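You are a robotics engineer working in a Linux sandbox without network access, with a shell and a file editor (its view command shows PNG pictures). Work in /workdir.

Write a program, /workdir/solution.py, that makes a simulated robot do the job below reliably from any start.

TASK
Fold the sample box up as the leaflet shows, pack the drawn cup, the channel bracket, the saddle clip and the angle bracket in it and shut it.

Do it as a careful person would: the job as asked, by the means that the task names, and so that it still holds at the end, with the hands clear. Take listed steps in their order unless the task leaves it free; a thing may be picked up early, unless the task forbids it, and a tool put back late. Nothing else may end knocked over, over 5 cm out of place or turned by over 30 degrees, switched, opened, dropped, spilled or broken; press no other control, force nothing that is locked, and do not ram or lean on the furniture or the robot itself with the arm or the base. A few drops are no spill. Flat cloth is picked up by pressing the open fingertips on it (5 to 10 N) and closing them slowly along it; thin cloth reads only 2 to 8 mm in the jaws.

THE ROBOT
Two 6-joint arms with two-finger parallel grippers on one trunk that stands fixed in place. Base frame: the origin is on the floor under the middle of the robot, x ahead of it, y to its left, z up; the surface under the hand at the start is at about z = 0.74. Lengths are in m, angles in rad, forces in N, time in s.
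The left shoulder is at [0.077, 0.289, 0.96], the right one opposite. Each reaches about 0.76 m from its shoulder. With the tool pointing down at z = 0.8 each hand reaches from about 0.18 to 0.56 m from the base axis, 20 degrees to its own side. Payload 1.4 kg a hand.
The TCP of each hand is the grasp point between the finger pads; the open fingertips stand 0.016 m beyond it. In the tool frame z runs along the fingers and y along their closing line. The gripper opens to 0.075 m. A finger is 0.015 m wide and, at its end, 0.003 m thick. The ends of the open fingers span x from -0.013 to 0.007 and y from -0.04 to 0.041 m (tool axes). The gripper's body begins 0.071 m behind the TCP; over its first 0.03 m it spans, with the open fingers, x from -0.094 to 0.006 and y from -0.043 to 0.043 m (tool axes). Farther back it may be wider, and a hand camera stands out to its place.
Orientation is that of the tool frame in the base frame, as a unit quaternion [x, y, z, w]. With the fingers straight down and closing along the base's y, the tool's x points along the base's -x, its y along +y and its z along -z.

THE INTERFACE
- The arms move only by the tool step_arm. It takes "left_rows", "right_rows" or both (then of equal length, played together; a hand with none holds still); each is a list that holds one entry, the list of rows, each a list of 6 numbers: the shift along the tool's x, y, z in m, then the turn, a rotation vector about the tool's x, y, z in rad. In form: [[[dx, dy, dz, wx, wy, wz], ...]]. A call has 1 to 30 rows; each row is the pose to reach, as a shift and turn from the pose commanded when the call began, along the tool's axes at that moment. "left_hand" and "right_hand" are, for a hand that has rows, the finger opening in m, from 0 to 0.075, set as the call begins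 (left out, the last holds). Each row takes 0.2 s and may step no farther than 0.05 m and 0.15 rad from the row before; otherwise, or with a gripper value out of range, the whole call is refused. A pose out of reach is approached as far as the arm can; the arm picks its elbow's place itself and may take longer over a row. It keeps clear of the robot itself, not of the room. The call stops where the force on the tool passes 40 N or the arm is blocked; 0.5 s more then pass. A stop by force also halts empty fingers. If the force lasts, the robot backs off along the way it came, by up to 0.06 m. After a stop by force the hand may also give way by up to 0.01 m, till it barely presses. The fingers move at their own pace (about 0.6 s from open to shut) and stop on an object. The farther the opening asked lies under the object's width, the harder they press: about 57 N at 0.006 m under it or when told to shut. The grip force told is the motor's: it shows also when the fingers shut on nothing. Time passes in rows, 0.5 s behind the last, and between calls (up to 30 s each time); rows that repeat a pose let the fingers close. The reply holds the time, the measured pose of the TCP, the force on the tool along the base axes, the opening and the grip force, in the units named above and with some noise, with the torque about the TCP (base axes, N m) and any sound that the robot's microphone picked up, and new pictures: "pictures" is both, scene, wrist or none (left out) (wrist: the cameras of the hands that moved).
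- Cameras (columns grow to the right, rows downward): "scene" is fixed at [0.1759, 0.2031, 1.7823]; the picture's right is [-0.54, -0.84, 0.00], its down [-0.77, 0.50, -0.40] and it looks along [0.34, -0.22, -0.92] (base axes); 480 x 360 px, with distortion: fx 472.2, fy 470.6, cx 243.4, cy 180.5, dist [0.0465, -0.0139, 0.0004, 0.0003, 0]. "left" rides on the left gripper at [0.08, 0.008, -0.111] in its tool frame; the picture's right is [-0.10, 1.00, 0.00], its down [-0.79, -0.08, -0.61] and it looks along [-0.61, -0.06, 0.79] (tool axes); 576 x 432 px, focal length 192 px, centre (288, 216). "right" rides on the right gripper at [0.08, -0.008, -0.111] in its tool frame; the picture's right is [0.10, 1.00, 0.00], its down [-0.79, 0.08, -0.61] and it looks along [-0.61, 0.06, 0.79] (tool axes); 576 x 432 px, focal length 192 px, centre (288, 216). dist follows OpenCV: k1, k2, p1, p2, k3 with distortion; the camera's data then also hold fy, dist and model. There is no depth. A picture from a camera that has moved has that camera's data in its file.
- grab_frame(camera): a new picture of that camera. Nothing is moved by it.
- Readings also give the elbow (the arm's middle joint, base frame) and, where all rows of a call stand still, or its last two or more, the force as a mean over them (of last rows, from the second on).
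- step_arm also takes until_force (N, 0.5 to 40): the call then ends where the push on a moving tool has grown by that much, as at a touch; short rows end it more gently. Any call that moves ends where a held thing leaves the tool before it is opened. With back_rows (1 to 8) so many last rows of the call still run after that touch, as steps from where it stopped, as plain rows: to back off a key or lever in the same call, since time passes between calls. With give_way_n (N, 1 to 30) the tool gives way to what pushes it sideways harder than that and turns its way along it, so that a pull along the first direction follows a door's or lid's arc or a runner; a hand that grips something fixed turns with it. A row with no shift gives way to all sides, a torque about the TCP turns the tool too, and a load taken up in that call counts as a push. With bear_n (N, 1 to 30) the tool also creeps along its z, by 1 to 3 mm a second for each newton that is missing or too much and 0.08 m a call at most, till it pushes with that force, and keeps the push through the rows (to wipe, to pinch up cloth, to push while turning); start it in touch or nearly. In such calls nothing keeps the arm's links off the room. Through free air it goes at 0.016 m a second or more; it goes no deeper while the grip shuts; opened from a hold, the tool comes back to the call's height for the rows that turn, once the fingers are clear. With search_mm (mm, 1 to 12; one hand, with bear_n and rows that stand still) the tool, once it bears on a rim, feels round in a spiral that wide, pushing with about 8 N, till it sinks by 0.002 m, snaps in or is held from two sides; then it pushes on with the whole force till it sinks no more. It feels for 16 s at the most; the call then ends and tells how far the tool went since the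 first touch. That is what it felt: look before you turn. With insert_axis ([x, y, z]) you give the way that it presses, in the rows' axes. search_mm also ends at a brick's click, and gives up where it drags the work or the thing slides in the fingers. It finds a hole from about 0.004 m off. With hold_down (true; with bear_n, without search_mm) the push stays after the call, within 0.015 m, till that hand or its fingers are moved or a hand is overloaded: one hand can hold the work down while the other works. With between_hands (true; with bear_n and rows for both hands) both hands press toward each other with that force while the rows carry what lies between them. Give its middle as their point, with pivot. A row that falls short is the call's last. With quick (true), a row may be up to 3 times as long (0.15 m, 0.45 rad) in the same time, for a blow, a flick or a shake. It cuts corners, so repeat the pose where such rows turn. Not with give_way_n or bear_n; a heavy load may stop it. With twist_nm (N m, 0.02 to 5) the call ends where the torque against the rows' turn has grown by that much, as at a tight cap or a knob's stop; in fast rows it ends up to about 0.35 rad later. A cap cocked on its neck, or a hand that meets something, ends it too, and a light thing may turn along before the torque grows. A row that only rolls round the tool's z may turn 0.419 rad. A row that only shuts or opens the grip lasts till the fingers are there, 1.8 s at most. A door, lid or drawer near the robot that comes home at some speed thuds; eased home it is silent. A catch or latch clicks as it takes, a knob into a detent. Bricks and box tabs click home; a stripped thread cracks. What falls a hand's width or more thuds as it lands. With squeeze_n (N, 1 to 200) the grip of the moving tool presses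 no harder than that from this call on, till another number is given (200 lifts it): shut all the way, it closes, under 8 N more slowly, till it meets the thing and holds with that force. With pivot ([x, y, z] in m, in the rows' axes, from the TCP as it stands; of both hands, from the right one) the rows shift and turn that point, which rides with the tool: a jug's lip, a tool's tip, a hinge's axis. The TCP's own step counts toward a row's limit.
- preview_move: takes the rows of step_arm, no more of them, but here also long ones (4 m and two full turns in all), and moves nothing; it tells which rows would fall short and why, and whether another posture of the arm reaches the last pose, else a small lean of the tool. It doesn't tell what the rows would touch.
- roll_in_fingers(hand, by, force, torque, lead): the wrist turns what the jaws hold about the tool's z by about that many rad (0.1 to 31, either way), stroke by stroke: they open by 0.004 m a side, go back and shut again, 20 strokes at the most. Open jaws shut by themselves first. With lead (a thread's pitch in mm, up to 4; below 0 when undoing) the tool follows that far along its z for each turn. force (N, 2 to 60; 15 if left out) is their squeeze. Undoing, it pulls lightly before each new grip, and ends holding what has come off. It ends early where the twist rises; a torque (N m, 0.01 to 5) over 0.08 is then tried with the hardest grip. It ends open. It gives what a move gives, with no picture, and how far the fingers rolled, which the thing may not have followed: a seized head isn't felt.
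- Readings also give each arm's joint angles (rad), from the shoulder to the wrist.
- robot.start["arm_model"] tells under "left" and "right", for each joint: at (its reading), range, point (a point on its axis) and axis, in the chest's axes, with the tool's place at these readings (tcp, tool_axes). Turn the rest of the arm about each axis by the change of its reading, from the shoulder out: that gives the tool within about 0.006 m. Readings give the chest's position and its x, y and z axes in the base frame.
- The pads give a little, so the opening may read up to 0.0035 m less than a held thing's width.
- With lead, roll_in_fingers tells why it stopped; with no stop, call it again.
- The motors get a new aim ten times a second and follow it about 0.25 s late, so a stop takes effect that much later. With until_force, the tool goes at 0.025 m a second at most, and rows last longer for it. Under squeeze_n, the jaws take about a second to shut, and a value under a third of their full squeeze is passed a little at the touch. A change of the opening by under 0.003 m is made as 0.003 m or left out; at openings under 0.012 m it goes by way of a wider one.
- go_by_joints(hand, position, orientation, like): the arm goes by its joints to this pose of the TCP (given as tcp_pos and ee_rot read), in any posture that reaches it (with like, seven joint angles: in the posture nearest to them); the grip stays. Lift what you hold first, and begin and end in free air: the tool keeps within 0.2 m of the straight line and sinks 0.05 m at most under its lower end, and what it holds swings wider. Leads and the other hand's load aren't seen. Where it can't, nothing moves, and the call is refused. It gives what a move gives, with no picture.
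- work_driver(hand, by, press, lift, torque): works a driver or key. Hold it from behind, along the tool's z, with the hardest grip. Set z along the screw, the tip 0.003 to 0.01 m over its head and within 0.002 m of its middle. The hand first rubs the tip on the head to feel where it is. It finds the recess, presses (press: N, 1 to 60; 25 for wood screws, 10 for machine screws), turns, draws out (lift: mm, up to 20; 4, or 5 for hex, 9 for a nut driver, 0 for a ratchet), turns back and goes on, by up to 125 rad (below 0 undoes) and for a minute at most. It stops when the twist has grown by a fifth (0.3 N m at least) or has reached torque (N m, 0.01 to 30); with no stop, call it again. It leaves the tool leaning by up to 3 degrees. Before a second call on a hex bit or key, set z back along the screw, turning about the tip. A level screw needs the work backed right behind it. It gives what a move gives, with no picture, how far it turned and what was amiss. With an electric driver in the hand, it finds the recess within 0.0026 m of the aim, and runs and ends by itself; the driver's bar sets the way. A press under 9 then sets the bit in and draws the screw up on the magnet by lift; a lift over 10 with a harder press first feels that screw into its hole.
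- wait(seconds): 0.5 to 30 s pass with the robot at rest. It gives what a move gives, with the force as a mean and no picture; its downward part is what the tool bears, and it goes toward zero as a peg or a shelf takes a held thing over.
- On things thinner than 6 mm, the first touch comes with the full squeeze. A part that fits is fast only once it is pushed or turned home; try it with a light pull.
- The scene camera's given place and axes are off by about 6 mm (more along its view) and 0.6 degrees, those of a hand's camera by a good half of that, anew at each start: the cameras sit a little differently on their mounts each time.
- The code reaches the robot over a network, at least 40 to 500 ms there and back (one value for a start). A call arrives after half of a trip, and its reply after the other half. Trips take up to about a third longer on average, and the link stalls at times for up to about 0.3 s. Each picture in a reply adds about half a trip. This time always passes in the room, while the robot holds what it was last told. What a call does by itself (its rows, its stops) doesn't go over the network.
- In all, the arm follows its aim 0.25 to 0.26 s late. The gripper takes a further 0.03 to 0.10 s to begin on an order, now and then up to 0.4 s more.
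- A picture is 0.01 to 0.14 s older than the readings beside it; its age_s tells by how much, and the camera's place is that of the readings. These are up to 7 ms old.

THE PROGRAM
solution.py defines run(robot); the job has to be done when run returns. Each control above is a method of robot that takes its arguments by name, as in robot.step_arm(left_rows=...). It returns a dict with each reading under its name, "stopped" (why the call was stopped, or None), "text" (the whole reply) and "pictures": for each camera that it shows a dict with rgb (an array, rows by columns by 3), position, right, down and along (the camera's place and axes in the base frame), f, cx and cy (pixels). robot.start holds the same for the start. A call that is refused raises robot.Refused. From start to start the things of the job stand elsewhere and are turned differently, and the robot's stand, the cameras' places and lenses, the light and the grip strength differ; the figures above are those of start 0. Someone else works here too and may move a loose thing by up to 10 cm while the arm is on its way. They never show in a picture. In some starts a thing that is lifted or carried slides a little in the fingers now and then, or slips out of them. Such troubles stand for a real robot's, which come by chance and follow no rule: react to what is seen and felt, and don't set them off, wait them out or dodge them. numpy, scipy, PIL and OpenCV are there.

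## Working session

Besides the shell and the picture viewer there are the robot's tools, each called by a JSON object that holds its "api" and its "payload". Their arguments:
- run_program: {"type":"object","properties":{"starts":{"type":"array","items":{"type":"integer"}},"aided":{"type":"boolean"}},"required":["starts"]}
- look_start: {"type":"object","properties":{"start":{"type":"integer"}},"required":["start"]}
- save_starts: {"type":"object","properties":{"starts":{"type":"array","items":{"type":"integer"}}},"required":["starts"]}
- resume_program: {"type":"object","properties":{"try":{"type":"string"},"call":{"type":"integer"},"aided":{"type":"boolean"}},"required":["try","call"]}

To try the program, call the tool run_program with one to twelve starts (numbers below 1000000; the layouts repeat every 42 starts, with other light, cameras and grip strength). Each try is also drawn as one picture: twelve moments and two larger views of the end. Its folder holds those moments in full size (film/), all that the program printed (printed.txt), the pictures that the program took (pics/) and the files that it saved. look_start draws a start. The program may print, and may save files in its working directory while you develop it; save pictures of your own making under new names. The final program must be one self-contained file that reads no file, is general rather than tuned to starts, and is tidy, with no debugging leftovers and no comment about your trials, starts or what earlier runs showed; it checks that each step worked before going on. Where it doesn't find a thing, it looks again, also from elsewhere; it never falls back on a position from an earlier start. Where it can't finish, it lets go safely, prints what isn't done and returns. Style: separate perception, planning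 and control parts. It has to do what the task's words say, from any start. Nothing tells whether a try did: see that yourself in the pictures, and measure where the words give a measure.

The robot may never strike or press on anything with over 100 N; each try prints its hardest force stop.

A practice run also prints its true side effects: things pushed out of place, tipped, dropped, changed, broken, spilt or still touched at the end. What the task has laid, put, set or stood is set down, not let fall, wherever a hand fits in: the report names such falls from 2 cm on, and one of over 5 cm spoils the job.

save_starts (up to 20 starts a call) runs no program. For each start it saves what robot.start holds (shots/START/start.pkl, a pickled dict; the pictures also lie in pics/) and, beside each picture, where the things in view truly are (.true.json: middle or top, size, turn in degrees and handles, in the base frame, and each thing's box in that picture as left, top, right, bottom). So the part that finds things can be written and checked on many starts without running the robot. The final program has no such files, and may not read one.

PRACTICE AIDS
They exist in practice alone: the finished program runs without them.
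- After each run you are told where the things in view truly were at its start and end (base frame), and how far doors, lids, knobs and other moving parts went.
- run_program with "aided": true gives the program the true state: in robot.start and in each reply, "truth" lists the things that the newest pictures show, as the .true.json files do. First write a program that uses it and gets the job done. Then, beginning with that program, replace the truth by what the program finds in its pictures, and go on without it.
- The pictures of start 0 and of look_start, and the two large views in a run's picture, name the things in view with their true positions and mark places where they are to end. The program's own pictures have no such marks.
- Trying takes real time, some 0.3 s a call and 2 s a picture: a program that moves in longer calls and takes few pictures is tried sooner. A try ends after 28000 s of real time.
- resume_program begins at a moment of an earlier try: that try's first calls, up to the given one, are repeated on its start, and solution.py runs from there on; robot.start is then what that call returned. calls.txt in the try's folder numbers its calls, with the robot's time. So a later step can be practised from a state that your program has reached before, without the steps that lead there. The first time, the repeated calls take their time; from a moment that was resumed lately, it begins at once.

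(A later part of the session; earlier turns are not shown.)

```bash
cd /workdir; cat src/s5_partfind.py src/s6_eyes.py src/s7_control.py
```

```text
# ======================================================================================== perception: table and parts

CELL = 0.004
SQUARE = np.array([(i, j, 0) for i in (-1, 0, 1) for j in (-1, 0, 1)])
GRID = np.stack([*np.meshgrid(np.arange(0.1, 1.0, CELL), np.arange(-0.8, 0.8, CELL), indexing='ij'), np.full((225, 400), TABLE)], -1)


def disc(radius):
    size = 2 * int(radius / CELL) + 1
    return cv2.getStructuringElement(cv2.MORPH_ELLIPSE, (size, size))


def from_above(views, layer, height=0.0):
    """A layer of the views, laid on the table's grid and averaged with the sharper views first; and how sharply each cell is seen."""
    total, weights = 0.0, 1e-6
    for view in views:
        pixels, sight = view.project(GRID + height * UP), view.eye - GRID
        distance = np.linalg.norm(sight, axis=2)
        weight = pick(view.free, pixels) * np.minimum((view.focal[0] * CELL / distance) ** 2 * (sight[..., 2] / distance) ** 2, 6)
        total, weights = total + weight * pick(layer(view), pixels), weights + weight
    return (total / weights).astype(np.float32), weights


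def best_border(distance, evidence):
    """The distance beyond which the evidence sums highest, and that sum."""
    bins = np.arange(-1, 1, CELL)
    beyond = np.cumsum(np.histogram(distance, bins, weights=evidence)[0][::-1])[::-1]
    return bins[beyond.argmax()], beyond.max()


class Table:
    """The table's near and side edges, and spheres that cover what stands tall on it."""

    def __init__(self, views, box):
        blue, sharpness = from_above(views, lambda view: view.table)
        top = np.minimum(blue + from_above(views, lambda view: view.card)[0], 1)
        evidence = (2 * top - 1) * (sharpness > 0.1)
        ahead = (GRID[..., 0] < 0.55) & (abs(GRID[..., 1]) < 0.5)
        borders = {yaw: best_border(GRID[ahead] @ heading(yaw), evidence[ahead]) for yaw in rad(np.arange(-25, 25, 0.5))}
        yaw = max(borders, key=lambda yaw: borders[yaw][1])
        self.normals = np.array([heading(yaw + turn) for turn in (0, np.pi / 2, -np.pi / 2)])
        strip = abs(GRID @ self.normals[0] - borders[yaw][0] - 0.15) < 0.15
        self.limits = np.array([borders[yaw][0]] + [best_border(GRID[strip] @ normal, evidence[strip])[0] for normal in self.normals[1:]])

        blank = box.first_hit(UP * 9, (GRID - UP * 9).reshape(-1, 3))[1].reshape(blue.shape) >= 0
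        covered = (blue < 0.5) & (sharpness > 0.1) & (self.inset(GRID) > 0.02) & ~blank
        covered &= cv2.dilate(cv2.erode(covered.astype(np.uint8), disc(0.04)), disc(0.07)) == 1
        tops = (GRID + np.minimum(1.3 * CELL * np.cumsum(covered, 0), 0.22)[..., None] * UP)[::4, ::6][covered[::4, ::6]]
        self.tall = np.c_[np.vstack([tops, (2, 0, 0)]), np.full(len(tops) + 1, 0.01)]
        self.open = (cv2.dilate(covered.astype(np.uint8), disc(0.01)) == 0) & (self.inset(GRID) > 0.016) & (GRID[..., 0] < 0.88)

    def inset(self, places):
        """How far places lie within the table's edges."""
        return (places @ self.normals.T - self.limits).min(-1)


def metal(view):
    """How much each pixel differs from table and card: by its colour, or by its brightness against its surroundings."""
    light = view.layers[..., 3]
    around = cv2.medianBlur((light * 40).astype(np.uint8), 41) / 40
    return np.maximum(ramp(view.hue, 0.1, 0.3), ramp(abs(light - around), 0.2, 0.4)).astype(np.float32) * (1 - view.card)


def likely_places(views, table, near=None, radius=0.0):
    """Places on the table at which something small stands out, the clearest first."""
    strange, sharpness = from_above(views, metal, PART_HEIGHT / 3)
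    known = ((sharpness > 0.15) & table.open).astype(np.float32)
    inner, outer = (cv2.blur(strange * known, (size, size)) / (cv2.blur(known, (size, size)) + 0.05) for size in (9, 25))
    score = cv2.GaussianBlur(inner - 1.2 * outer, (0, 0), 1) * known * cv2.erode(table.open.astype(np.uint8), disc(0.008))
    if near is not None:
        score *= np.linalg.norm((GRID - near)[..., :2], axis=2) < radius
    peaks = (score > 0.12) & (score == cv2.dilate(score, disc(0.024)))
    return list(GRID[peaks][np.argsort(-score[peaks])][:10])


def edge_ways(view):
    """For each pixel how clearly an edge runs there, as the doubled angle of its normal; then the brightness."""
    light = view.layers[..., 3]
    gx, gy = (cv2.Sobel(light, cv2.CV_32F, *order, scale=0.125) for order in ((1, 0), (0, 1)))
    xx, yy, xy = (cv2.GaussianBlur(product, (0, 0), 0.8) for product in (gx * gx, gy * gy, gx * gy))
    energy = xx + yy + max(0.0006, 3 * float(np.median((xx + yy)[view.table + view.card > 0.5])))
    return np.dstack([(xx - yy) / energy * view.free, 2 * xy / energy * view.free, light])


def part_scores(views, shape, places, yaw):
    """How well a shape at this yaw fits the views at each of some places that lie close together, from 0 to 1."""
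    turn, total, count = rz(yaw), 0.0, 1e-6
    for view in views:
        eye = (view.eye - places.mean(0)) @ turn
        seen = shape.in_sight(shape.edge, eye)
        points = places[:, None] + shape.edge[seen] @ turn.T
        middle = points[len(points) // 2]
        tangent = view.project(middle + 0.001 * shape.along[seen] @ turn.T) - view.project(middle)
        weight, double = np.minimum(np.linalg.norm(tangent, axis=1), 1.2), 2 * np.arctan2(tangent[:, 1], tangent[:, 0])
        ways = pick(view.edge_ways, view.project(points))
        total = total - (ways[..., 0] * np.cos(double) + ways[..., 1] * np.sin(double)) @ weight
        count += weight.sum()
        for hole in shape.holes[shape.in_sight(shape.holes[:, :3], eye)]:
            ring = turn @ hole[:3] + np.array([np.zeros(3)] + [heading(a) * (hole[3] + 0.0025) for a in np.arange(6) * np.pi / 3])
            light = pick(view.edge_ways, view.project(places[:, None] + ring))[..., 2]
            total = total + 8 * weight.mean() * ramp(np.median(light[:, 1:], axis=1) - light[:, 0], 0.1, 0.5)
            count += 8 * weight.mean()
    return total / count


def match_part(views, name, place):
    """The pose near a place in which the named part fits the sharpest views best."""
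    def sharpness(view):
        sight = view.eye - place
        return pick(view.free, view.project(place + SQUARE * 0.025)).mean() ** 3 * view.focal[0] * sight[2] / (sight @ sight)

    views = sorted(views, key=sharpness)[-3:]
    views = [view for view in views if sharpness(view) >= 0.5 * sharpness(views[-1])]
    for view in views:
        if view.edge_ways is None:
            view.edge_ways = edge_ways(view)
    part, yaws = Part(name, place, 0, 0), np.arange(0, SHAPES[name].period, rad(7.5))
    for step, count in ((0.0018, 8), (0.0007, 3)):
        places = part.middle + step * np.array([(i, j, 0) for i in range(-count, count + 1) for j in range(-count, count + 1)])
        scores = np.array([part_scores(views, part.shape, places, yaw) for yaw in yaws])
        i, j = np.unravel_index(scores.argmax(), scores.shape)
        part = Part(name, places[j], yaws[i], scores[i, j])
        yaws = part.yaw + rad(np.arange(-4.5, 5, 1.5))
    return part


def find_parts(views, names, places, least=0.4):
    """Shares out the places among the named parts, the best fit first."""
    found = {}
    for part in sorted((match_part(views, name, place) for name in names for place in places), key=lambda part: -part.match):
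        apart = all(np.linalg.norm(part.middle - other.middle) > 0.024 for other in found.values())
        if part.match > least and apart and part.name not in found:
            found[part.name] = part
    return found


# ======================================================================================== perception: taking pictures

class Eyes:
    """Takes pictures and gives them as views, placed by the calibration and with the robot masked out."""

    def __init__(self, rig):
        self.rig = rig
        self.samples = {camera: [shot['rgb']] for camera, shot in rig.reading['pictures'].items()}
        self.tints = {}

    def view(self, camera):
        shot = self.rig.call('grab_frame', camera=camera)['pictures'][camera]
        if camera in self.samples:
            self.samples[camera].append(shot['rgb'])
            self.tints[camera] = table_tint(self.samples[camera])
            if len(self.samples[camera]) > 3:
                del self.samples[camera]
        arms = self.rig.arms
        view = View(camera, shot, self.tints[camera], *((arms[camera].joints, arms[camera].drift) if camera in arms else ()))
        self.rig.calibration.place(view)
        view.mask(np.vstack([arm.balls()[:-len(CAMERA_BALLS) if hand == camera else None] for hand, arm in arms.items()]))
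        return view


def register(view, box, calibration):
    """Finds the wobble with which a view from a badly known camera shows the flat blank where it lies. Tells whether it fits."""
    seen = search_box([view], box, 0.08, box.yaw + rad(np.arange(-12, 13, 3)))
    turn = box.yaw - seen.yaw
    shift = box.middle + rz(turn) @ (view.eye - seen.middle) - view.eye
    by_wobble = calibration.place(view)[1] * np.array([1, 1, 1, 0.2, 0.2, 0.2])[:, None]
    view.wobble = np.linalg.solve(by_wobble.T @ by_wobble + 1e-4 * np.eye(6), by_wobble.T @ np.r_[shift, 0, 0, 0.2 * turn])
    fit_box([view], box, calibration, (20, 14, 9, 5, 3, 3), shift=1e-4, wobble=0.04)
    quality, amount = box_quality([view], box)
    return quality > 0.7 and amount > 40


# ======================================================================================== control

JOINT_LAG = np.array([0.004, 0.013, 0.010, 0.009, 0.008, 0.007])
JOINT_STIFFNESS = np.array([80.0, 80, 80, 10, 10, 10])
COMMAND_LOW, COMMAND_HIGH = np.maximum(JOINT_LOW + 0.01, (-9, -9, 0.38, -9, -9, -9)), JOINT_HIGH - 0.01
NO_FORCE = np.zeros(3)


class Stopped(Trouble):
    """The robot ended a move before its last row."""


class Rig:
    """Both arms and the newest readings."""

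    def __init__(self, robot, calibration):
        self.robot, self.calibration, self.reading = robot, calibration, robot.start
        self.arms, self.clicks = {hand: Arm(self, hand) for hand in SIDE}, 0

    def call(self, control, **arguments):
        reply = getattr(self.robot, control)(**arguments)
        self.clicks += str(reply.get('heard')).count('click')
        self.reading = {**self.reading, **reply}
        for hand, arm in self.arms.items():
            arm.adrift |= hand + ' hand out of reach' in reply['text']
        return self.reading

    def wait(self, seconds):
        self.call('wait', seconds=seconds)

    def move(self, ways, step=0.035, turn=0.11, gaps=None, hold=0, **options):
        """Moves arms together through their waypoints, {arm: [(place, axes) or (place, axes, force), ...]}."""
        paths = {arm: arm.path(way, step, turn) for arm, way in ways.items()}
        length = max(map(len, paths.values())) + hold
        rows = {arm: [arm.command] for arm in paths}
        for i in range(length):
            aims = {arm: arm.aim(*path[min(i, len(path) - 1)]) for arm, path in paths.items()}
            strides = {arm: (p - rows[arm][-1][0], turn_between(rows[arm][-1][1], R)) for arm, (p, R) in aims.items()}
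            pieces = 1 + int(max(max(np.linalg.norm(shift) / 0.048, np.linalg.norm(spin) / 0.14) for shift, spin in strides.values()))
            for arm, (shift, spin) in strides.items():
                p, R = rows[arm][-1]
                rows[arm] += [(p + shift * k / pieces, R @ rotation(spin * k / pieces)) for k in range(1, pieces + 1)]
        for arm, gap in (gaps or {}).items():
            options[arm.hand + '_hand'] = float(gap)
        for first in range(1, len(rows[next(iter(rows))]), 20):
            for arm, poses in rows.items():
                p0, R0 = arm.command
                options[arm.hand + '_rows'] = [[np.r_[(p - p0) @ R0, turn_between(R0, R)].tolist() for p, R in poses[first:first + 20]]]
                arm.command = poses[first:first + 20][-1]
            if self.call('step_arm', **options)['stopped']:
                for arm in self.arms.values():
                    arm.take_reading()
                raise Stopped(self.reading['stopped'])
            options = {name: value for name, value in options.items() if not name.endswith('_hand')}


class Arm:
    """One soft arm. Its goal is the place of a chosen point of the hand, the tool's axes and the force to push with there.

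    The commands lead the goal by the joints' friction and by what the joints give under that force.
    """

    def __init__(self, rig, hand):
        self.rig, self.hand, self.point = rig, hand, TIP
        self.wobble = np.zeros(6)
        self.take_reading()

    def take_reading(self):
        reading = self.rig.reading
        self.command = np.array(reading[self.hand + '_tcp_pos']), Rotation.from_quat(reading[self.hand + '_ee_rot']).as_matrix()
        self.drift, self.trim, self.adrift = np.zeros(6), np.zeros(6), True
        self.goal, self.q_goal = (*self.pose(), NO_FORCE), self.joints

    @property
    def other(self):
        return next(arm for arm in self.rig.arms.values() if arm is not self)

    @property
    def joints(self):
        return np.delete(self.rig.reading[self.hand + '_joint angles'], 2)

    @property
    def opening(self):
        return self.rig.reading[self.hand + '_finger_gap']

    def joint_error(self, q):
        return self.rig.calibration.joint_error(self.hand, q, self.drift) + self.wobble

    def posture(self):
        return Posture(self.hand, self.joints + self.joint_error(self.joints))

    def pose(self):
        posture = self.posture()
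        return posture.p + posture.R @ self.point, posture.R

    def balls(self):
        return self.posture().balls(self.opening)

    def slack(self, p, R):
        """How far (rad) the joints stay from their limits with the chosen point at p."""
        q, slack = joints_for(self.hand, p - R @ self.point, R)
        q = q - self.joint_error(q)
        return min(slack, (q - COMMAND_LOW).min(), (COMMAND_HIGH - q).min())

    def use_point(self, point):
        p, R, force = self.goal
        self.goal, self.point = (p + R @ (point - self.point), R, force), np.asarray(point, float)

    def path(self, way, step, turn):
        path = [self.goal]
        for p, R, *push in way:
            (p0, R0, force0), force = path[-1], np.asarray(push[0], float) if push else NO_FORCE
            spin = turn_between(R0, R)
            count = 1 + int(0.999 * max(np.linalg.norm(p - p0) / step, np.linalg.norm(spin) / turn, np.linalg.norm(force - force0) / 3))
            path += [(p0 + (p - p0) * k, R0 @ rotation(spin * k), force0 + (force - force0) * k) for k in np.arange(1, count + 1) / count]
        return path[1:]

    def aim(self, p, R, force):
        """Takes this as the goal and gives the pose to command for it."""
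        q = joints_for(self.hand, p - R @ self.point, R)[0]
        give = Posture(self.hand, q).jacobian(p)[:3].T @ force / JOINT_STIFFNESS
        self.drift = np.clip(self.drift + (q - self.joint_error(q) - self.q_goal) / 0.003, -1, 1)
        q = np.clip(q - self.joint_error(q), COMMAND_LOW, COMMAND_HIGH)
        self.goal, self.q_goal = (p, R, force), q
        command = Posture(self.hand, np.clip(q + JOINT_LAG * self.drift + self.trim + give, COMMAND_LOW, COMMAND_HIGH))
        return command.p, command.R

    def move(self, *way, gap=None, **options):
        self.rig.move({self: way or [self.goal]}, gaps=None if gap is None else {self: gap}, **options)

    def rise(self, height, **options):
        """Stops pushing, then goes straight up."""
        p, R, _ = self.goal
        self.move((p, R), (p + UP * height, R), **options)

    def settle(self):
        """In free air: works off what friction has left of the way to the goal."""
        for _ in range(3):
            if np.linalg.norm(self.pose()[0] - self.goal[0]) < 0.0012:
                break
            miss = self.q_goal - self.joints
            clear = abs(miss) > 0.0012
            self.trim = self.trim + np.where(clear & (miss * self.drift > 0) & (abs(self.drift) > 0.9), miss, 0)
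            self.drift = np.where(clear, np.sign(miss), self.drift)
            self.move()
        self.trim = self.trim * 0.5

    def lack(self, *ways):
        """The further force along each of these ways that would bring the chosen point to its goal."""
        place, ways = self.pose()[0], np.array(ways)
        jacobian = ways @ self.posture().jacobian(place)[:3]
        return np.linalg.solve(jacobian / JOINT_STIFFNESS @ jacobian.T, ways @ (self.goal[0] - place))

    def anchor(self):
        """In free air: after rows that fell short, commands a pose outright, so that the next rows start from a known one."""
        p, R = self.command
        self.trim = np.zeros(6)
        if self.adrift:
            try:
                self.rig.call('go_by_joints', hand=self.hand, position=p.tolist(), orientation=Rotation.from_matrix(R).as_quat().tolist())
                self.adrift = False
            except self.rig.robot.Refused:
                pass
```

```bash
cd /workdir; cat src/s8_plan.py
```

```text
# ======================================================================================== planning: paths

class Room:
    """All that is known to stand on the table."""

    def __init__(self):
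        self.table, self.box, self.parts = None, None, {}

    def move_box(self, box):
        """Takes the box's new state; what it holds goes with it."""
        for name, part in self.parts.items():
            if self.box.holds(part):
                self.parts[name] = Part(name, box.at(*self.box.local(part.middle)), part.yaw + box.yaw - self.box.yaw, part.match)
        self.box = box

    def on_floor(self, place):
        """The place on the table, or on the card where that lies flat."""
        depth = self.box.first_hit(np.r_[place[:2], TABLE + 0.008], -UP[None])[0][0]
        return np.r_[place[:2], TABLE + CARD * (depth < 1)]

    def gap_to(self, balls, without=None):
        """The room round spheres. The fingertips' small ones may touch the table."""
        bottom = balls[:, 2] - balls[:, 3] - TABLE
        if self.table is None:
            return bottom.min() - PART_HEIGHT
        low = balls[bottom < max(0.26, bottom.min() + 0.01)]
        others = np.vstack([self.table.tall] + [part.balls() for name, part in self.parts.items() if name != without])
        return min(bottom[balls[:, 3] > 0.0085].min(), self.box.gap_to(low), balls_apart(low, others))


def rest_pose(hand):
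    return np.array([0.3, 0.42 * SIDE[hand], TABLE + 0.17]), frame((0.25, 0, -1), (-1, 0, 0))


def survey_poses(hand, box):
    """Poses from which a hand's camera sees the blank, spread so that they tell the joints' errors apart."""
    middle, mirrored = np.clip(box.at(0, 70, 0), (0.33, -0.04, TABLE), (0.42, 0.04, TABLE)), np.array([1, SIDE[hand], 1])
    for shift, z, x in (((0.0, 0.12, 0.14), (0, 0, -1), (-1, 0, 0)),
                        ((0.0, 0.24, 0.13), (0, 0, -1), (-0.2, 1, 0)),
                        ((-0.02, 0.16, 0.08), (0.1, -0.7, -1), (0, 1, 0)),
                        ((0.04, 0.1, 0.09), (0, -1.1, -1), (-1, 0, 0)),
                        ((-0.04, 0.11, 0.07), (-0.25, 0, -1), (-1, 0, 0)),
                        ((-0.04, -0.02, 0.1), (0.1, 0, -1), (-1, -1.2, 0)),
                        ((-0.03, 0.13, 0.1), (0.2, 0.45, -1), (-1, 0, 0)),
                        ((-0.06, 0.06, 0.13), (0.45, -0.2, -1), (-1, 0, 0)),
                        ((0.03, 0.2, 0.22), (0.35, -0.1, -1), (-1, 0.6, 0))):
        yield middle + shift * mirrored, frame(z * mirrored, x * mirrored)


def viewpoints(hand, place):
    """Poses from which a hand's camera sees a place on the table, each from another side."""
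    out = (place - shoulder(hand)) * (1, 1, 0)
    spot = place - unit(out) * max(0.03, np.linalg.norm(out) - 0.46)
    for turn in (0, 0.9, -0.9):
        yield np.r_[spot[:2], TABLE + 0.09], frame(0.3 * unit(out) - UP, -rz(turn) @ out)


def clearance(arm, p, R, room, gap, load=None, without=None):
    """The room that is left round an arm in a pose, beyond what the other arm and the trunk need. load: spheres in the tool's axes."""
    posture = Posture(arm.hand, np.clip(joints_for(arm.hand, p - R @ arm.point, R)[0], COMMAND_LOW, COMMAND_HIGH))
    balls = posture.balls(gap)
    if load is not None:
        balls = np.vstack([balls, np.c_[posture.p + load[:, :3] @ posture.R.T, load[:, 3]]])
    return min(room.gap_to(balls, without), balls_apart(balls, arm.other.balls()) - 0.015, trunk_gap(balls) - 0.005)


def route(arm, p, R, room, gap, load=None):
    """Waypoints that go over to p while the joints turn evenly, no higher than what is in the way demands."""
    p0, R0, _ = arm.goal
    q0, q1 = (joints_for(arm.hand, place - axes @ arm.point, axes)[0] for place, axes in ((p0, R0), (p, R)))
    shares = np.linspace(0, 1, 2 + int(max(np.linalg.norm(p - p0) / 0.03, abs(q1 - q0).max() / 0.09)))
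    turning = [R0] + [Posture(arm.hand, q0 + (q1 - q0) * share).R for share in shares[1:-1]] + [R]
    places, heights = p0 + (p - p0) * shares[:, None], []
    for place, axes in zip(places, turning):
        merits = {}
        for height in np.arange(max(place[2], TABLE + 0.026), max(place[2] + 0.01, TABLE + 0.27), 0.016):
            merits[height] = clearance(arm, np.r_[place[:2], height], axes, room, gap, load) - 0.02 * (height - place[2])
            if merits[height] > 0.012 - 0.02 * (height - place[2]):
                break
        heights.append(max(merits, key=merits.get))
    raised = np.where(np.array(heights) > places[:, 2], heights, 0)
    raised = np.maximum(raised, np.maximum(np.r_[raised[1:], 0], np.r_[0, raised[:-1]]))
    raised = np.minimum(np.maximum.accumulate(raised), np.maximum.accumulate(raised[::-1])[::-1])
    places[:, 2] = np.maximum(places[:, 2], raised)
    return [*zip(places, turning), (p, R)]


# ======================================================================================== planning: places for the box

# For each stage: the best x and y of the base's middle, the least x, the table needed before that middle, and how y gives way with x.
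STATIONS = {'far side': (0.385, -0.05, 0.32, 0.079, -1.0), 'walls': (0.385, -0.05, 0.355, 0.079, -1.0), 'back ears': (0.385, -0.05, 0.355, 0.05, 2.5),
            'lid': (0.39, -0.15, 0.345, 0.079, 0.3), 'shut': (0.385, -0.02, 0.35, 0.055, 0.0)}


def station(box, table, work):
    """Where the box should stand for a stage of the work: in both arms' reach, off the leaflet, with table under what they press on."""
    x, y, least, support, slant = STATIONS[work]
    goal = box.changed((x, y * box.mirror), 0.0)
    while goal.gap_to(table.tall) < 0.03 and goal.middle[0] > least:
        goal = goal.changed(goal.middle - (0.005, 0, 0))
    return goal.changed(goal.middle + max(0, support - table.inset(goal.middle)) * np.array([1, slant * box.mirror, 0]))


def swept_area(box, goals):
    """Points of the table that the card covers on its way to these places, one after the other."""
    points = []
    for goal in goals:
        points += [box.towards(goal, share).faces()[::3] for share in np.linspace(0, 1, 6)]
        box = goal
    return np.vstack(points)[:, :2]


def plan_drag(front_arm, lid_arm, room, goal):
    """A stroke of two hands pressed on the flat blank, which follows them only in part.

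    Gives {arm: (start, end, axes)} and the box as it should lie afterwards.
    """
    box, follows, strokes = room.box, 0.65, {}
    share = min(1, 0.07 / max(np.linalg.norm(goal.at(0, y, 0) - box.at(0, y, 0)) for y in (-160, 240)))
    after = box.towards(goal, share)
    for arm, ys in ((front_arm, (-158, -110, -55)), (lid_arm, (245, 205, 165))):
        options = []
        for x, y, tilt, turn in itertools.product((0, -45, 45), ys, (0, -0.25, 0.25, 0.5, 0.8), (0, -0.7, 0.7)):
            before, way = box.at(x, y, 3), (after.at(x, y, 3) - box.at(x, y, 3)) / follows
            ends = [before + way * (k - (1 - follows) / 2) for k in (0, 1)]
            out = unit((before - shoulder(arm.hand)) * (1, 1, 0))
            R = frame(tilt * out - UP, -rz(turn) @ out)
            merit = (min(0.25, *(arm.slack(p + height * UP, R) for p in ends for height in (0, 0.05))) - 0.1 * abs(tilt) - 0.03 * abs(turn)
                     + 10 * min(room.table.inset(np.array(ends)).min() - 0.03, 0) - 0.001 * abs(y - ys[0]) - 0.0005 * abs(x))
            options.append((merit, (*ends, R)))
        options = sorted(options, key=lambda option: -option[0])[:20]
        strokes[arm] = max(options, key=lambda option: option[0] + 20 * min(0, *(
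            clearance(arm, p + 0.012 * UP, option[1][2], room, 0) - 0.008 for p in option[1][:2])))[1]
    return strokes, after


# ======================================================================================== planning: grips on the parts

class Grip:
    """A hand's hold on a part, which may fall short of the best point. Closing jaws turn the part by twist; part tells how it stands then."""

    def __init__(self, arm, part, point, angle, width, tilt, short, twist):
        self.arm, self.width = arm, width
        self.part = Part(part.name, part.to_room(point) - rz(part.yaw + twist) @ point, part.yaw + twist)
        out = heading(angle + np.pi / 2)
        self.place = point + out * (0.006 * np.tan(tilt) - short) + UP * (0.0045 + 0.005 * abs(np.sin(tilt)))
        self.axes = frame(out * np.tan(tilt) - UP, -out)
        self.gap = min(FULL_GAP, width + 0.024 + 0.045 * abs(twist))
        self.effort = 0.25 * abs(tilt) + 0.5 * abs(twist) + 20 * short

    def pose(self, part, height=0.0):
        return part.to_room(self.place) + height * UP, rz(part.yaw) @ self.axes

    def load(self):
        """The part as spheres in the tool's axes."""
        p, R = self.pose(self.part)
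        return np.c_[(self.part.balls()[:, :3] - p) @ R + TIP, self.part.balls()[:, 3]]


def grips_on(part, arms, room):
    """The grips that an arm reaches without touching anything else, the easiest first."""
    grips = []
    for arm, (rank, (point, angle, width)) in itertools.product(arms, enumerate(part.shape.grips)):
        round_part = part.shape.period < 1
        reaches = [(tilt, 0) for tilt in rad([0, -14, 12, 24, 33, 40, 45, 49])] + [(rad(49), 0.005 if round_part else 0.015)]
        for flip, (tilt, short), twist in itertools.product((0, np.pi), reaches, rad([0] if round_part else [0, -15, 15, -30, 30])):
            grip = Grip(arm, part, point, angle + flip, width, tilt, short, twist)
            p, R = grip.pose(grip.part)
            slack = min(arm.slack(p, R), arm.slack(p + 0.025 * UP, R))
            grip.effort += (0.06 * rank * (not round_part) - min(slack, 0.25) + 0.02 * np.linalg.norm(turn_between(arm.goal[1], R))
                            + 0.3 * np.linalg.norm(p - shoulder(arm.hand)))
            if slack > 0.02:
                grips.append(grip)
    for least in (0.009, 0.002):
        for grip in sorted(grips, key=lambda grip: grip.effort)[:120]:
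            if clearance(grip.arm, *grip.pose(grip.part), room, grip.gap, without=part.name) > least:
                yield grip


def best_place(grip, room, places):
    """Of some places, [(middle, bonus), ...], the one at which the grip sets the part down best, with the part turned to suit."""
    arm, best = grip.arm, (-np.inf, None)
    for (middle, bonus), turn in itertools.product(places, rad(np.arange(-180, 180, 15))):
        part = Part(grip.part.name, middle, grip.part.yaw + turn)
        p, R = grip.pose(part)
        slack = min(arm.slack(p, R), arm.slack(p + 0.07 * UP, R) + 0.1)
        merit = bonus + min(slack, 0.25) - 0.02 * abs(turn) + 0.3
        if slack > 0.04 and merit > best[0]:
            room_left = clearance(arm, p, R, room, grip.width + 0.012, grip.load(), without=part.name)
            merit += 20 * min(room_left - 0.015, 0)
            if room_left > 0.002 and merit > best[0]:
                best = (merit, part)
    return best[1]


def plan_carry(part, arms, room, places_for):
    """A grip on the part and the part as that grip can set it down, or None. places_for gives the places that an arm may choose from."""
    for grip in itertools.islice(grips_on(part, arms, room), 12):
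        target = best_place(grip, room, places_for(grip.arm))
        if target:
            return grip, target


def parking_places(arm, part, room, area):
    """Bare places within easy reach, beside the area that the box needs; the near and roomy ones first."""
    others = np.array([other.middle for other in room.parts.values() if other.name != part.name] + [2 * UP])
    places = []
    for x, y in itertools.product(np.arange(0.26, 0.52, 0.02), np.arange(0.24, 0.56, 0.02)):
        place = np.array([x, y * SIDE[arm.hand], TABLE])
        spare = (room.table.inset(place) - 0.04, np.linalg.norm(area - place[:2], axis=1).min() - 0.06,
                 np.linalg.norm(others - place, axis=1).min() - 0.065, 0.45 - np.linalg.norm((place - shoulder(arm.hand))[:2]))
        if min(spare) > 0:
            places.append((place, 3 * np.minimum(spare, (0.05, 0.03, 0.035, 0.03)).sum() - 0.4 * np.linalg.norm(place - part.middle)))
    return sorted(places, key=lambda entry: -entry[1])[:10]


def packing_places(arm, part, room):
    """The box's free quarters, kept clear of where the wings and the flap come down; far ones on the arm's own side first."""
    box = room.box
    others = np.array([other.middle for other in room.parts.values() if other.name != part.name] + [2 * UP])
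    places = [(box.at(x, y, 3), 0.002 * x + 0.004 * y * box.mirror * SIDE[arm.hand]) for x in (36, -36) for y in (-24, 35)]
    return [(place, bonus) for place, bonus in places if np.linalg.norm(others - place, axis=1).min() > 0.042]


def well_packed(box, part):
    x, y, _ = box.local(part.to_room(part.shape.corners)).T
    return abs(x).max() < 73 and -62 < y.min() and y.max() < 72
```

```bash
cd /workdir; cat src/s9a_moves.py
```

```text
# ======================================================================================== control: moves on card and parts

class Crease:
    """A crease as a hand works on it: a point of it, the way out over the flat panel, and the way along it to the hand's camera."""
    SITES = {'inner': ((-12, -139.4), (0, -1), (-1, 0), 46.6, 0), 'front': ((-5, -81.6), (0, -1), (-1, 0), 51, 0),
             'back': ((-15, 81.6), (0, 1), (-1, 0), 51.1, 12), 'flap': ((-12, 285.7), (0, 1), (-1, 0), 42.8, 0)}
    for end, s in ENDS.items():
        SITES.update({end + ' side': ((s * 86.6, -55), (s, 0), (0, -1), 51, 10), end + ' wing': ((s * 82.1, 249), (s, 0), (0, 1), 42.9, 12),
                      end + ' front ear': ((s * 86.6, -78.2), (s, 0), (0, -1), 51, 0), end + ' back ear': ((s * 86.6, 78.2), (s, 0), (0, 1), 51, 0)})

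    def __init__(self, box, name):
        origin, outward, along, self.length, self.lean = self.SITES[name]
        self.origin, self.outward, self.along = box.at(*origin, 1.5), box.way(*outward, 0), box.way(*along, 0)

    def way(self, angle):
        return self.outward * np.cos(rad(angle)) + UP * np.sin(rad(angle))

    def at(self, reach, angle=0, height=0):
        return self.origin + (self.way(angle) * reach + UP * height) / 1000

    def polar(self, place):
        """The angle and the reach of a place, as at() takes them."""
        out, up = (place - self.origin) @ self.outward, (place - self.origin) @ UP
        return 90 - np.degrees(np.arctan2(out, up)), 1000 * np.hypot(out, up)

    def tool(self, tilt):
        return frame(-self.way(90 + tilt) * np.cos(rad(self.lean)) - self.along * np.sin(rad(self.lean)), self.along)

    def fingertip(self, gap, outer):
        """The lowest corner of the finger on the panel's side of the hand, or of the other one."""
        return np.array([0.004 * (self.lean > 0), np.sign(self.tool(0)[:, 1] @ self.outward) * (gap if outer else -gap) / 2, TIP[2]])

    def beyond(self, wall, bend, reach):
        """A place on the outer face of the panel that follows this crease's wall, when the two are bent against each other."""
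        return self.at(self.length, wall) + (reach * self.way(wall + bend) + 1.5 * self.way(wall + bend - 90)) / 1000

    def on_inner(self, wall, bend, reach):
        """The same for the inner wall, which follows the front wall by way of the rim."""
        return self.beyond(wall, bend, reach) + 0.0068 * self.way(wall + bend / 2)


def press(arm, p, R, force):
    """Comes down on a place and bears on it."""
    arm.move((p + 0.01 * UP, R))
    arm.settle()
    arm.move((p, R), (p, R, force), step=0.008, hold=1)


def drag(rig, strokes):
    """Presses both hands' closed fingertips on the flat blank and takes it along."""
    down = -9 * UP
    rig.move({arm: [(start + 0.02 * UP, R), (start, R), (start, R, down)] for arm, (start, _, R) in strokes.items()}, step=0.01, hold=1)
    pulls = {arm: down + 5 * unit(end - start) for arm, (start, end, _) in strokes.items()}
    rig.move({arm: [(start, R, pulls[arm]), (end, R, pulls[arm])] for arm, (start, end, R) in strokes.items()}, step=0.012, hold=1)
    ends = {arm: (np.r_[arm.pose()[0][:2], end[2]], R) for arm, (_, end, R) in strokes.items()}
    rig.move({arm: [(p, R, down), (p, R), (p + 0.06 * UP, R)] for arm, (p, R) in ends.items()})


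def wall_pose(box, name, height=0):
    """The pose for pinching the front wall or the far side from above."""
    return box.at(*{'front': (0, -78.2), 'far side': (86.6, -10)}[name], 36 + height), Crease(box, name).tool(0)


def slide(arm, box, name, goal):
    """Pinches a standing wall and slides the box to the goal by it."""
    arm.move(wall_pose(box, name, 40), wall_pose(box, name), gap=0.035, step=0.015)
    arm.settle()
    arm.move(gap=0.0, squeeze_n=30, hold=6)
    arm.move(*[wall_pose(box.towards(goal, share), name) for share in np.linspace(0, 1, 5)], step=0.015, turn=0.05, hold=1)
    arm.settle()
    arm.move(gap=0.035, squeeze_n=200, hold=2)
    arm.rise(0.06)


def stroke(arm, crease, angle, behind, tilt):
    """One fingertip holds the card down behind the crease; the other hooks the flat panel's cut edge, and the hand tips it up.

    Tells whether the edge stayed on the finger.
    """
    gap = min(FULL_GAP, (crease.length + behind + 7) / 1000)
    p, level, tipped, force = crease.at(-behind, 0, 1.5), crease.tool(tilt), crease.tool(angle), -24 * UP
    arm.use_point(crease.fingertip(gap, outer=False))
    arm.move((p + 0.02 * UP, level), gap=gap)
    arm.anchor()
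    press(arm, p, level, force)
    arm.move(gap=0.02, squeeze_n=16, hold=5)
    arm.point = crease.fingertip(max(arm.opening, gap - 0.01), outer=False)
    arm.move((p, tipped, force), turn=0.05, hold=8)
    hooked = arm.opening > 0.036
    arm.move((p, tipped), (p + 0.007 * UP, tipped), (p + 0.03 * UP, tipped), gap=gap, step=0.012)
    return hooked


def loosen(arm, crease, angles, behind):
    """Strokes a flat panel up to each of the angles, after which its edge stays clear of the table."""
    for angle in angles:
        if not any(stroke(arm, crease, angle, behind, tilt) for tilt in (-3.2, -4.8, -2)):
            raise Trouble('the finger slips off the edge of the card')


def push_over(arm, crease, start, top):
    """Gets a fingertip under a raised panel's edge and pushes it far past upright, so that it springs back to about upright."""
    gap, R, length = (crease.length + 8) / 1000, crease.tool(0), crease.length
    height = length * np.sin(rad(start))

    def tip(angle):
        depth = np.clip(height - 4, 0 if angle < 60 else 10, 12)
        return (crease.at(length, angle, -depth) if angle < 90 else crease.at(length - depth, angle)) + 0.0015 * crease.way(angle - 90)

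    arm.use_point(crease.fingertip(gap, outer=True))
    arm.move((crease.at(length + 6, 0, 15 + height), R), gap=gap, squeeze_n=200)
    arm.move((tip(start) + 0.006 * crease.outward, R), step=0.01)
    arm.settle()
    onward = 0.0
    for i, angle in enumerate([start, *np.arange(start + 10, 76, 12)]):
        onward += 2.5 * (i == 1)
        arm.move((tip(angle), R, onward * crease.way(angle + 90) - np.interp(angle, (20, 70), (7, 2)) * crease.way(angle)), step=0.006)
        onward = np.clip(onward + 0.8 * arm.lack(crease.way(angle + 90))[0] * (i > 0), 0, 8)
    onward, inward, radius, aim, dwell = max(onward, 3), 2.0, length - 10, None, 0
    for _ in range(20):
        now, reach = crease.polar(arm.pose()[0])
        dwell += now > top - 3 or dwell > 0
        if dwell > 4:
            break
        onward = np.clip(onward + (0 if aim is None else np.clip(0.25 * (aim - now), -2, 1.8)), 0, 15)
        inward, aim = np.clip(inward + 0.3 * (reach - radius), -5, 5), min(now + 12, top)
        arm.move((crease.at(radius, aim), R, onward * crease.way(now + 96) - inward * crease.way(now)), step=0.006, hold=3 * (dwell > 0))
    arm.move(*[(tip(angle) + 0.006 * crease.way(angle - 90), R) for angle in np.arange(top, 65, -12)], step=0.012)
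    arm.rise(0.03)


def ear_pose(box, name, angle, side=88, height=0, turn=None):
    """The pose for pinching an ear from above. The hand is turned to suit the ear's fold, or else by turn."""
    crease, s = Crease(box, name), ENDS[name.split()[0]]

    def way(fold):
        return crease.along * np.cos(rad(fold)) + crease.way(side + 90) * np.sin(rad(fold))

    return crease.at(30 + height, side) + way(angle) * (0.0315 + 0.0035 * s), frame(-crease.way(88), s * way(angle if turn is None else turn))


def ear_range(arm, box, name):
    """The first and the last fold at which the wrist can follow an ear."""
    within = [angle for angle in range(int(max(0, box.folds[name])), 151, 2) if arm.slack(*ear_pose(box, name, angle)) > 0.02]
    if len(within) < 10:
        raise Trouble(f'the {name} is out of reach')
    return within[0], within[-1]


def turn_ear(arm, box, name):
    """Pinches an ear and turns it far in, so that it springs back to about square."""
    now, side = box.folds[name], box.folds[name.split()[0] + ' side']
    first, last = ear_range(arm, box, name)
    arm.move(ear_pose(box, name, now, side, 35, first), gap=0.04, squeeze_n=200)
    arm.move(ear_pose(box, name, now, side, 0, first), step=0.015)
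    arm.move(ear_pose(box, name, first, side), gap=0.0, hold=3)
    arm.move(*[ear_pose(box, name, angle) for angle in np.linspace(first, last, 21)], turn=0.14)
    arm.rig.wait(5)
    arm.move(*[ear_pose(box, name, angle) for angle in np.linspace(last, 95, 8)], turn=0.14)
    arm.move(gap=0.024, hold=1)
    arm.move(ear_pose(box, name, 95, height=45))


class FrontLift:
    """Lifts the front wall by the inner wall's edge with the outer fingertip. Folds are (wall, bend of the inner wall against it)."""
    GAP, TILT = 0.06, -10

    def __init__(self, arm, box, depth):
        self.arm, self.crease = arm, Crease(box, 'front')
        self.R, self.start = self.crease.tool(self.TILT), (box.folds['front'], box.folds['rim'] + box.folds['inner'])
        self.depth = min(depth, self.edge(*self.start)[2] - TABLE - 0.0015)

    def edge(self, wall, bend):
        return self.crease.on_inner(wall, bend, 46.6)

    def tip(self, wall, bend):
        if wall + bend < 90 + self.TILT:
            return self.edge(wall, bend) - self.depth * self.crease.way(90 + self.TILT)
        return self.crease.on_inner(wall, bend, 46.6 - 1000 * self.depth)

    def lift(self, *stages):
        arm, crease, way = self.arm, self.crease, [np.array(self.start)]
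        arm.use_point(crease.fingertip(self.GAP, outer=True))
        arm.move((self.edge(*self.start) + 0.012 * crease.outward + 0.025 * UP, self.R), gap=self.GAP, squeeze_n=200)
        arm.move((self.tip(*self.start) + 0.007 * crease.outward, self.R), step=0.01)
        arm.settle()
        for stage in stages:
            way += list(np.linspace(way[-1], stage, 2 + int(abs(sum(stage) - sum(way[-1])) / 16))[1:])
        onward = inward = 0.0
        for i, folds in enumerate(way + way[-1:]):
            low = sum(folds) < 45
            out = unit(self.edge(*folds) - crease.origin) if low else crease.way(sum(folds))
            ahead = np.cross(np.cross(crease.outward, UP), out)
            onward, inward = onward + 1.2 * (i == 1), 4.5 if low else inward
            arm.move((self.tip(*folds), self.R, onward * ahead - inward * out), step=0.006)
            more = (arm.lack(ahead)[0] * (i > 0), 0) if low else arm.lack(ahead, -out)
            onward, inward = np.clip(onward + 0.8 * more[0], 0, 9), np.clip(inward + 0.8 * more[1], -6, 8)

    def begin(self):
        """A first lift, after which the edge stands high enough for a deeper hold."""
        self.lift((35, 35))
        self.arm.rig.wait(3)
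        self.arm.move(*[(self.tip(angle, angle) + 0.008 * self.crease.way(2 * angle - 90), self.R) for angle in np.linspace(35, 16, 6)], step=0.015)
        self.arm.move((self.arm.goal[0] + 0.04 * UP + 0.02 * self.crease.outward, self.R))

    def crease_rim(self):
        """Stands the wall up, then bends the inner wall over with a push close to the rim, so that the wall's top crease gives too."""
        self.lift((55, 25), (88, 22))
        arm, crease, top = self.arm, self.crease, self.crease.at(51, 90)
        force, aim = 3.0, None
        for _ in range(12):
            lever = arm.pose()[0] - top
            now = np.degrees(np.arctan2(-lever @ crease.outward, lever[2]))
            if now > 88:
                break
            if aim is not None:
                force = np.clip(force + (2 if now < aim - 12 else 0.7 if now < aim - 6 else -0.7 if now > aim + 3 else 0), 0, 11)
            aim = min(max(now, 0) + 18, 95)
            arm.move((top + 0.019 * crease.way(90 + aim), self.R, force * crease.way(min(184 + aim, 283))), step=0.006, hold=1)
        arm.rig.wait(3)
        arm.move(*[(arm.goal[0] + up * UP + out * crease.outward, self.R) for up, out in ((0.01, 0), (0.03, 0.02), (0.05, 0.07))], step=0.012)


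def roll_over(arm, box):
    """The inner fingertip pushes the inner wall over and down while the outer one backs the front wall.

    Then both pinch the walls flat and slide down them, which draws the tabs into their slots.
    """
    crease, wall, bend = Crease(box, 'front'), box.folds['front'], box.folds['rim'] + box.folds['inner']
    upright, gap, force = crease.tool(0), 0.036, 2.0
    if bend < 75:
        R, heights = crease.tool(-12), [56, 48, 40, 32, 24, 24]
        arm.use_point(crease.fingertip(gap, outer=False))
        way = [crease.on_inner(*folds, 24) for folds in ((wall, bend), (wall / 2 + 45, bend + 10), (88, max(bend + 20, 75)))]
        way.insert(0, way[0] + 0.015 * crease.way(wall + bend - 90))
    else:
        R, heights = crease.tool(-22), [38, 31, 24, 24]
        arm.use_point(crease.fingertip(gap, outer=True))
        way = [crease.at(51, angle) + 0.0015 * crease.way(angle - 90) - 0.008 * crease.way(68) for angle in np.linspace(wall - 8, 89, 5)]
    arm.move((way[0] + 0.03 * UP, R), (way[0], R), gap=gap, squeeze_n=200, step=0.015)
    arm.move(*[(p, R) for p in way[1:]], step=0.008)
    arm.use_point(crease.fingertip(gap, outer=True))
    for height in heights:
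        arm.move((crease.at(2.5, 0, height), upright, -force * UP), step=0.005)
        force = np.clip(force + 0.8 * arm.lack(-UP)[0], 0, 14)
    if arm.pose()[0][2] > TABLE + 0.04:
        raise Trouble('the inner wall does not go down')
    for gap in (0.026, 0.016):
        arm.point = crease.fingertip(gap, outer=True)
        arm.move((crease.at(1.5, 0, 24), upright, -force * UP), gap=gap, step=0.005, hold=2)
        force = np.clip(force + 0.8 * arm.lack(-UP)[0], 0, 14)
    arm.use_point(TIP)
    arm.move((crease.at(-3.4, 0, 24), upright, -force * UP), gap=0.0, hold=6)
    arm.move(gap=0.0, squeeze_n=12, hold=3)
    for force in (10, 15, 20, 25):
        arm.move((crease.at(-3.4, 0, 12), upright, -force * UP), step=0.005, hold=2)
        if arm.pose()[0][2] < TABLE + 0.014:
            break
    arm.move((arm.pose()[0], upright, -4 * UP), hold=1)
    arm.move(gap=0.03, squeeze_n=200, hold=2)
    arm.rise(0.07)


def press_rim(arm, box):
    """Pushes the rim down, harder and harder, until the tabs click."""
    p, R, clicks = box.at(0, -77.5, 54), box.tool((0, 0, -1), (-1, 0, 0)), arm.rig.clicks
    arm.move((p + 0.03 * UP, R), gap=0.0, squeeze_n=200, hold=1)
    press(arm, p, R, -10 * UP)
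    for force in (18, 25, 30):
        arm.move((p, R, -force * UP), hold=5)
        if arm.rig.clicks > clicks + 1:
            break
    arm.rise(0.04)


def wing_pose(box, angle, back=0):
    """The pose for pinching the near wing while the lid and the back wall stand at this angle."""
    crease = Crease(box, 'back')
    R = frame(-crease.way(90 + 0.2 * angle), crease.way(0.2 * angle))
    return crease.at(128, angle) + 0.063 * crease.along + 0.028 * crease.way(angle + 90) - R[:, 2] * back / 1000, R


def lift_by_wing(arm, box):
    """Swings the lid up by its wing, which turns between the fingers, so that it stays raised."""
    start = lid_slope(box)
    arm.move(wing_pose(box, start, 40), gap=0.035, squeeze_n=12)
    arm.move(wing_pose(box, start), step=0.015)
    arm.move(gap=0.0, hold=6)
    arm.move(*[wing_pose(box, angle) for angle in np.linspace(start, 80, 13)], step=0.02)
    arm.rig.wait(5)
    arm.move(*[wing_pose(box, angle) for angle in np.linspace(80, 44, 6)], step=0.02)
    arm.move(gap=0.03, squeeze_n=200, hold=2)
    arm.move(wing_pose(box, 44, 85))


def lid_slope(box):
    """How steeply the lid's far edge stands over the back wall's foot."""
    return box.folds['back'] + 0.75 * box.folds['lid']


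def sweep_pose(box, wall, bend):
    """The pose in which the outer fingertip bears on the lid from behind."""
    crease = Crease(box, 'back')
    if wall + bend < 85:
        return crease.beyond(wall, bend, 153) + 0.001 * crease.outward - 0.016 * crease.way(85), crease.tool(-5)
    return crease.beyond(wall, bend, 137), crease.tool(-5)


def sweep_folds(box, last):
    """The back wall's and the lid's folds on the way up from how they stand now."""
    start = np.array([box.folds['back'], box.folds['lid']])
    return [*np.linspace(start, (90, 0), 2 + int(max(90 - sum(start), 0) / 13)), *np.linspace((90, 0), (90, last), 4)[1:]]


def sweep(arm, box, last):
    """Pushes the lid up from behind until the back wall stands and the lid leans in by the last angle."""
    crease, folds = Crease(box, 'back'), sweep_folds(box, last)
    p, R = sweep_pose(box, *folds[0])
    arm.move((p + 0.016 * crease.outward + 0.04 * UP, R), (p + 0.012 * crease.outward - 0.005 * UP, R), step=0.015)
    for wall, bend in folds:
        arm.move((*sweep_pose(box, wall, bend), crease.way(wall + bend + 90) - 2 * crease.way(wall + bend) * (wall + bend < 50)), step=0.012, hold=1)


def ease_back(arm, box, last):
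    """After a sweep: lets the lid and the back wall spring back against the fingertip, and lifts off."""
    outward = Crease(box, 'back').outward
    poses = [sweep_pose(box, *folds) for folds in ((90, last), (90, 0), (70, 8), (50, 8), (40, 6))]
    arm.move(*[(p + 0.008 * outward, R) for p, R in poses], step=0.015)
    arm.move((arm.goal[0] + 0.015 * outward + 0.04 * UP, arm.goal[1]), (arm.goal[0] + 0.015 * outward + 0.1 * UP, arm.goal[1]))


def straddle_pose(box, bend):
    """The open hand across the hinge: the outer fingertip backs the back wall, the other one lies on the lid and keeps it at this fold."""
    wall, lid = np.array([83.6, 38.6]), np.array([-np.sin(rad(bend)), np.cos(rad(bend))])
    hinge = np.array([81.6, 52.6]) + 1.5 * lid[::-1] * (1, -1) - wall
    across = hinge + lid * (np.sqrt((hinge @ lid) ** 2 - hinge @ hinge + 70 ** 2) - hinge @ lid)
    return box.at(0, *wall), box.tool((0, -across[1], across[0]), (-1, 0, 0))


def straddle(arm, box):
    """After a sweep: slides the hand down to the hinge without letting the lid go."""
    p, R = straddle_pose(box, 50)
    arm.move((arm.goal[0], R))
    arm.move(*[(p + box.way(0, back, up), R) for back, up in ((0.012, 0.022), (0.014, 0), (0.002, 0))], step=0.015)
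    arm.move((*straddle_pose(box, 62), -2 * UP), turn=0.06)


def tuck_pose(box, bend, reach, tilt, force=(0, 0, 0), height=0):
    """A place on the lid for the front hand's inner fingertip, with the force to push with."""
    crease = Crease(box, 'back')
    return crease.beyond(90, bend, reach) + height / 1000 * UP, crease.tool(tilt), box.way(*force)


def tuck_in(arm, backing, box):
    """One fingertip presses the lid down while the other bends the flap in, until the flap has entered; then the lid goes flat."""
    crease, p, R = Crease(box, 'back'), *straddle_pose(box, 42)
    arm.move(tuck_pose(box, 52, 138, 0), tuck_pose(box, 60, 138, 0, (0, 0, -0.5)), tuck_pose(box, 66, 136, 0, (0, 0, -1)), step=0.012)
    for bend, reach, tilt, pull, down in ((66, 116, 0, 0.5, 1), (66, 100, 0, 2, 1.5), (66, 87, 0, 4, 2), (71, 87, 4, 4, 2), (76, 87, 8, 4, 2.5), (80, 87, 11, 3, 2.5)):
        arm.rig.move({arm: [tuck_pose(box, bend, reach, tilt, (0, pull, -down))], backing: [(p, R, box.way(0, -0.9 * pull, 0))]}, step=0.008, hold=1)
    arm.point = crease.fingertip(FULL_GAP, outer=True)
    arm.rig.move({arm: [tuck_pose(box, 80, 88, 8, (0, 0, -2.5))], backing: [(p, R)]}, gaps={arm: FULL_GAP}, hold=2)
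    arm.move(tuck_pose(box, 84, 90, 0, (0, 0, -3)), tuck_pose(box, 90, 90, -8, (0, 0, -4)), hold=2)
    arm.move(tuck_pose(box, 90, 92, -8, height=20), tuck_pose(box, 90, 108, 0, height=65), step=0.015)
    backing.move((p + box.way(0, 0.05, 0.05), R), (p + box.way(0, 0.1, 0.1), R))


def take(grip):
    """Closes on a part and lifts it just clear. Tells whether the fingers hold something of its width."""
    arm = grip.arm
    arm.move(grip.pose(grip.part, 0.026), gap=grip.gap)
    arm.settle()
    arm.move(grip.pose(grip.part), step=0.01)
    arm.settle()
    arm.move(gap=0.0, squeeze_n=30, hold=7)
    if not -0.005 < arm.opening - grip.width < 0.005:
        arm.move(gap=grip.gap, hold=2)
        arm.rise(0.04)
        return False
    arm.move(grip.pose(grip.part, 0.012), step=0.008)
    return True


def set_down(grip, target):
    """Lowers the held part until it stands, lets go and rises."""
    arm = grip.arm
    press(arm, *grip.pose(target), -1.5 * UP)
    arm.move(grip.pose(target), gap=grip.width + 0.011, hold=3)
    arm.move(grip.pose(target, 0.025), step=0.01)
```

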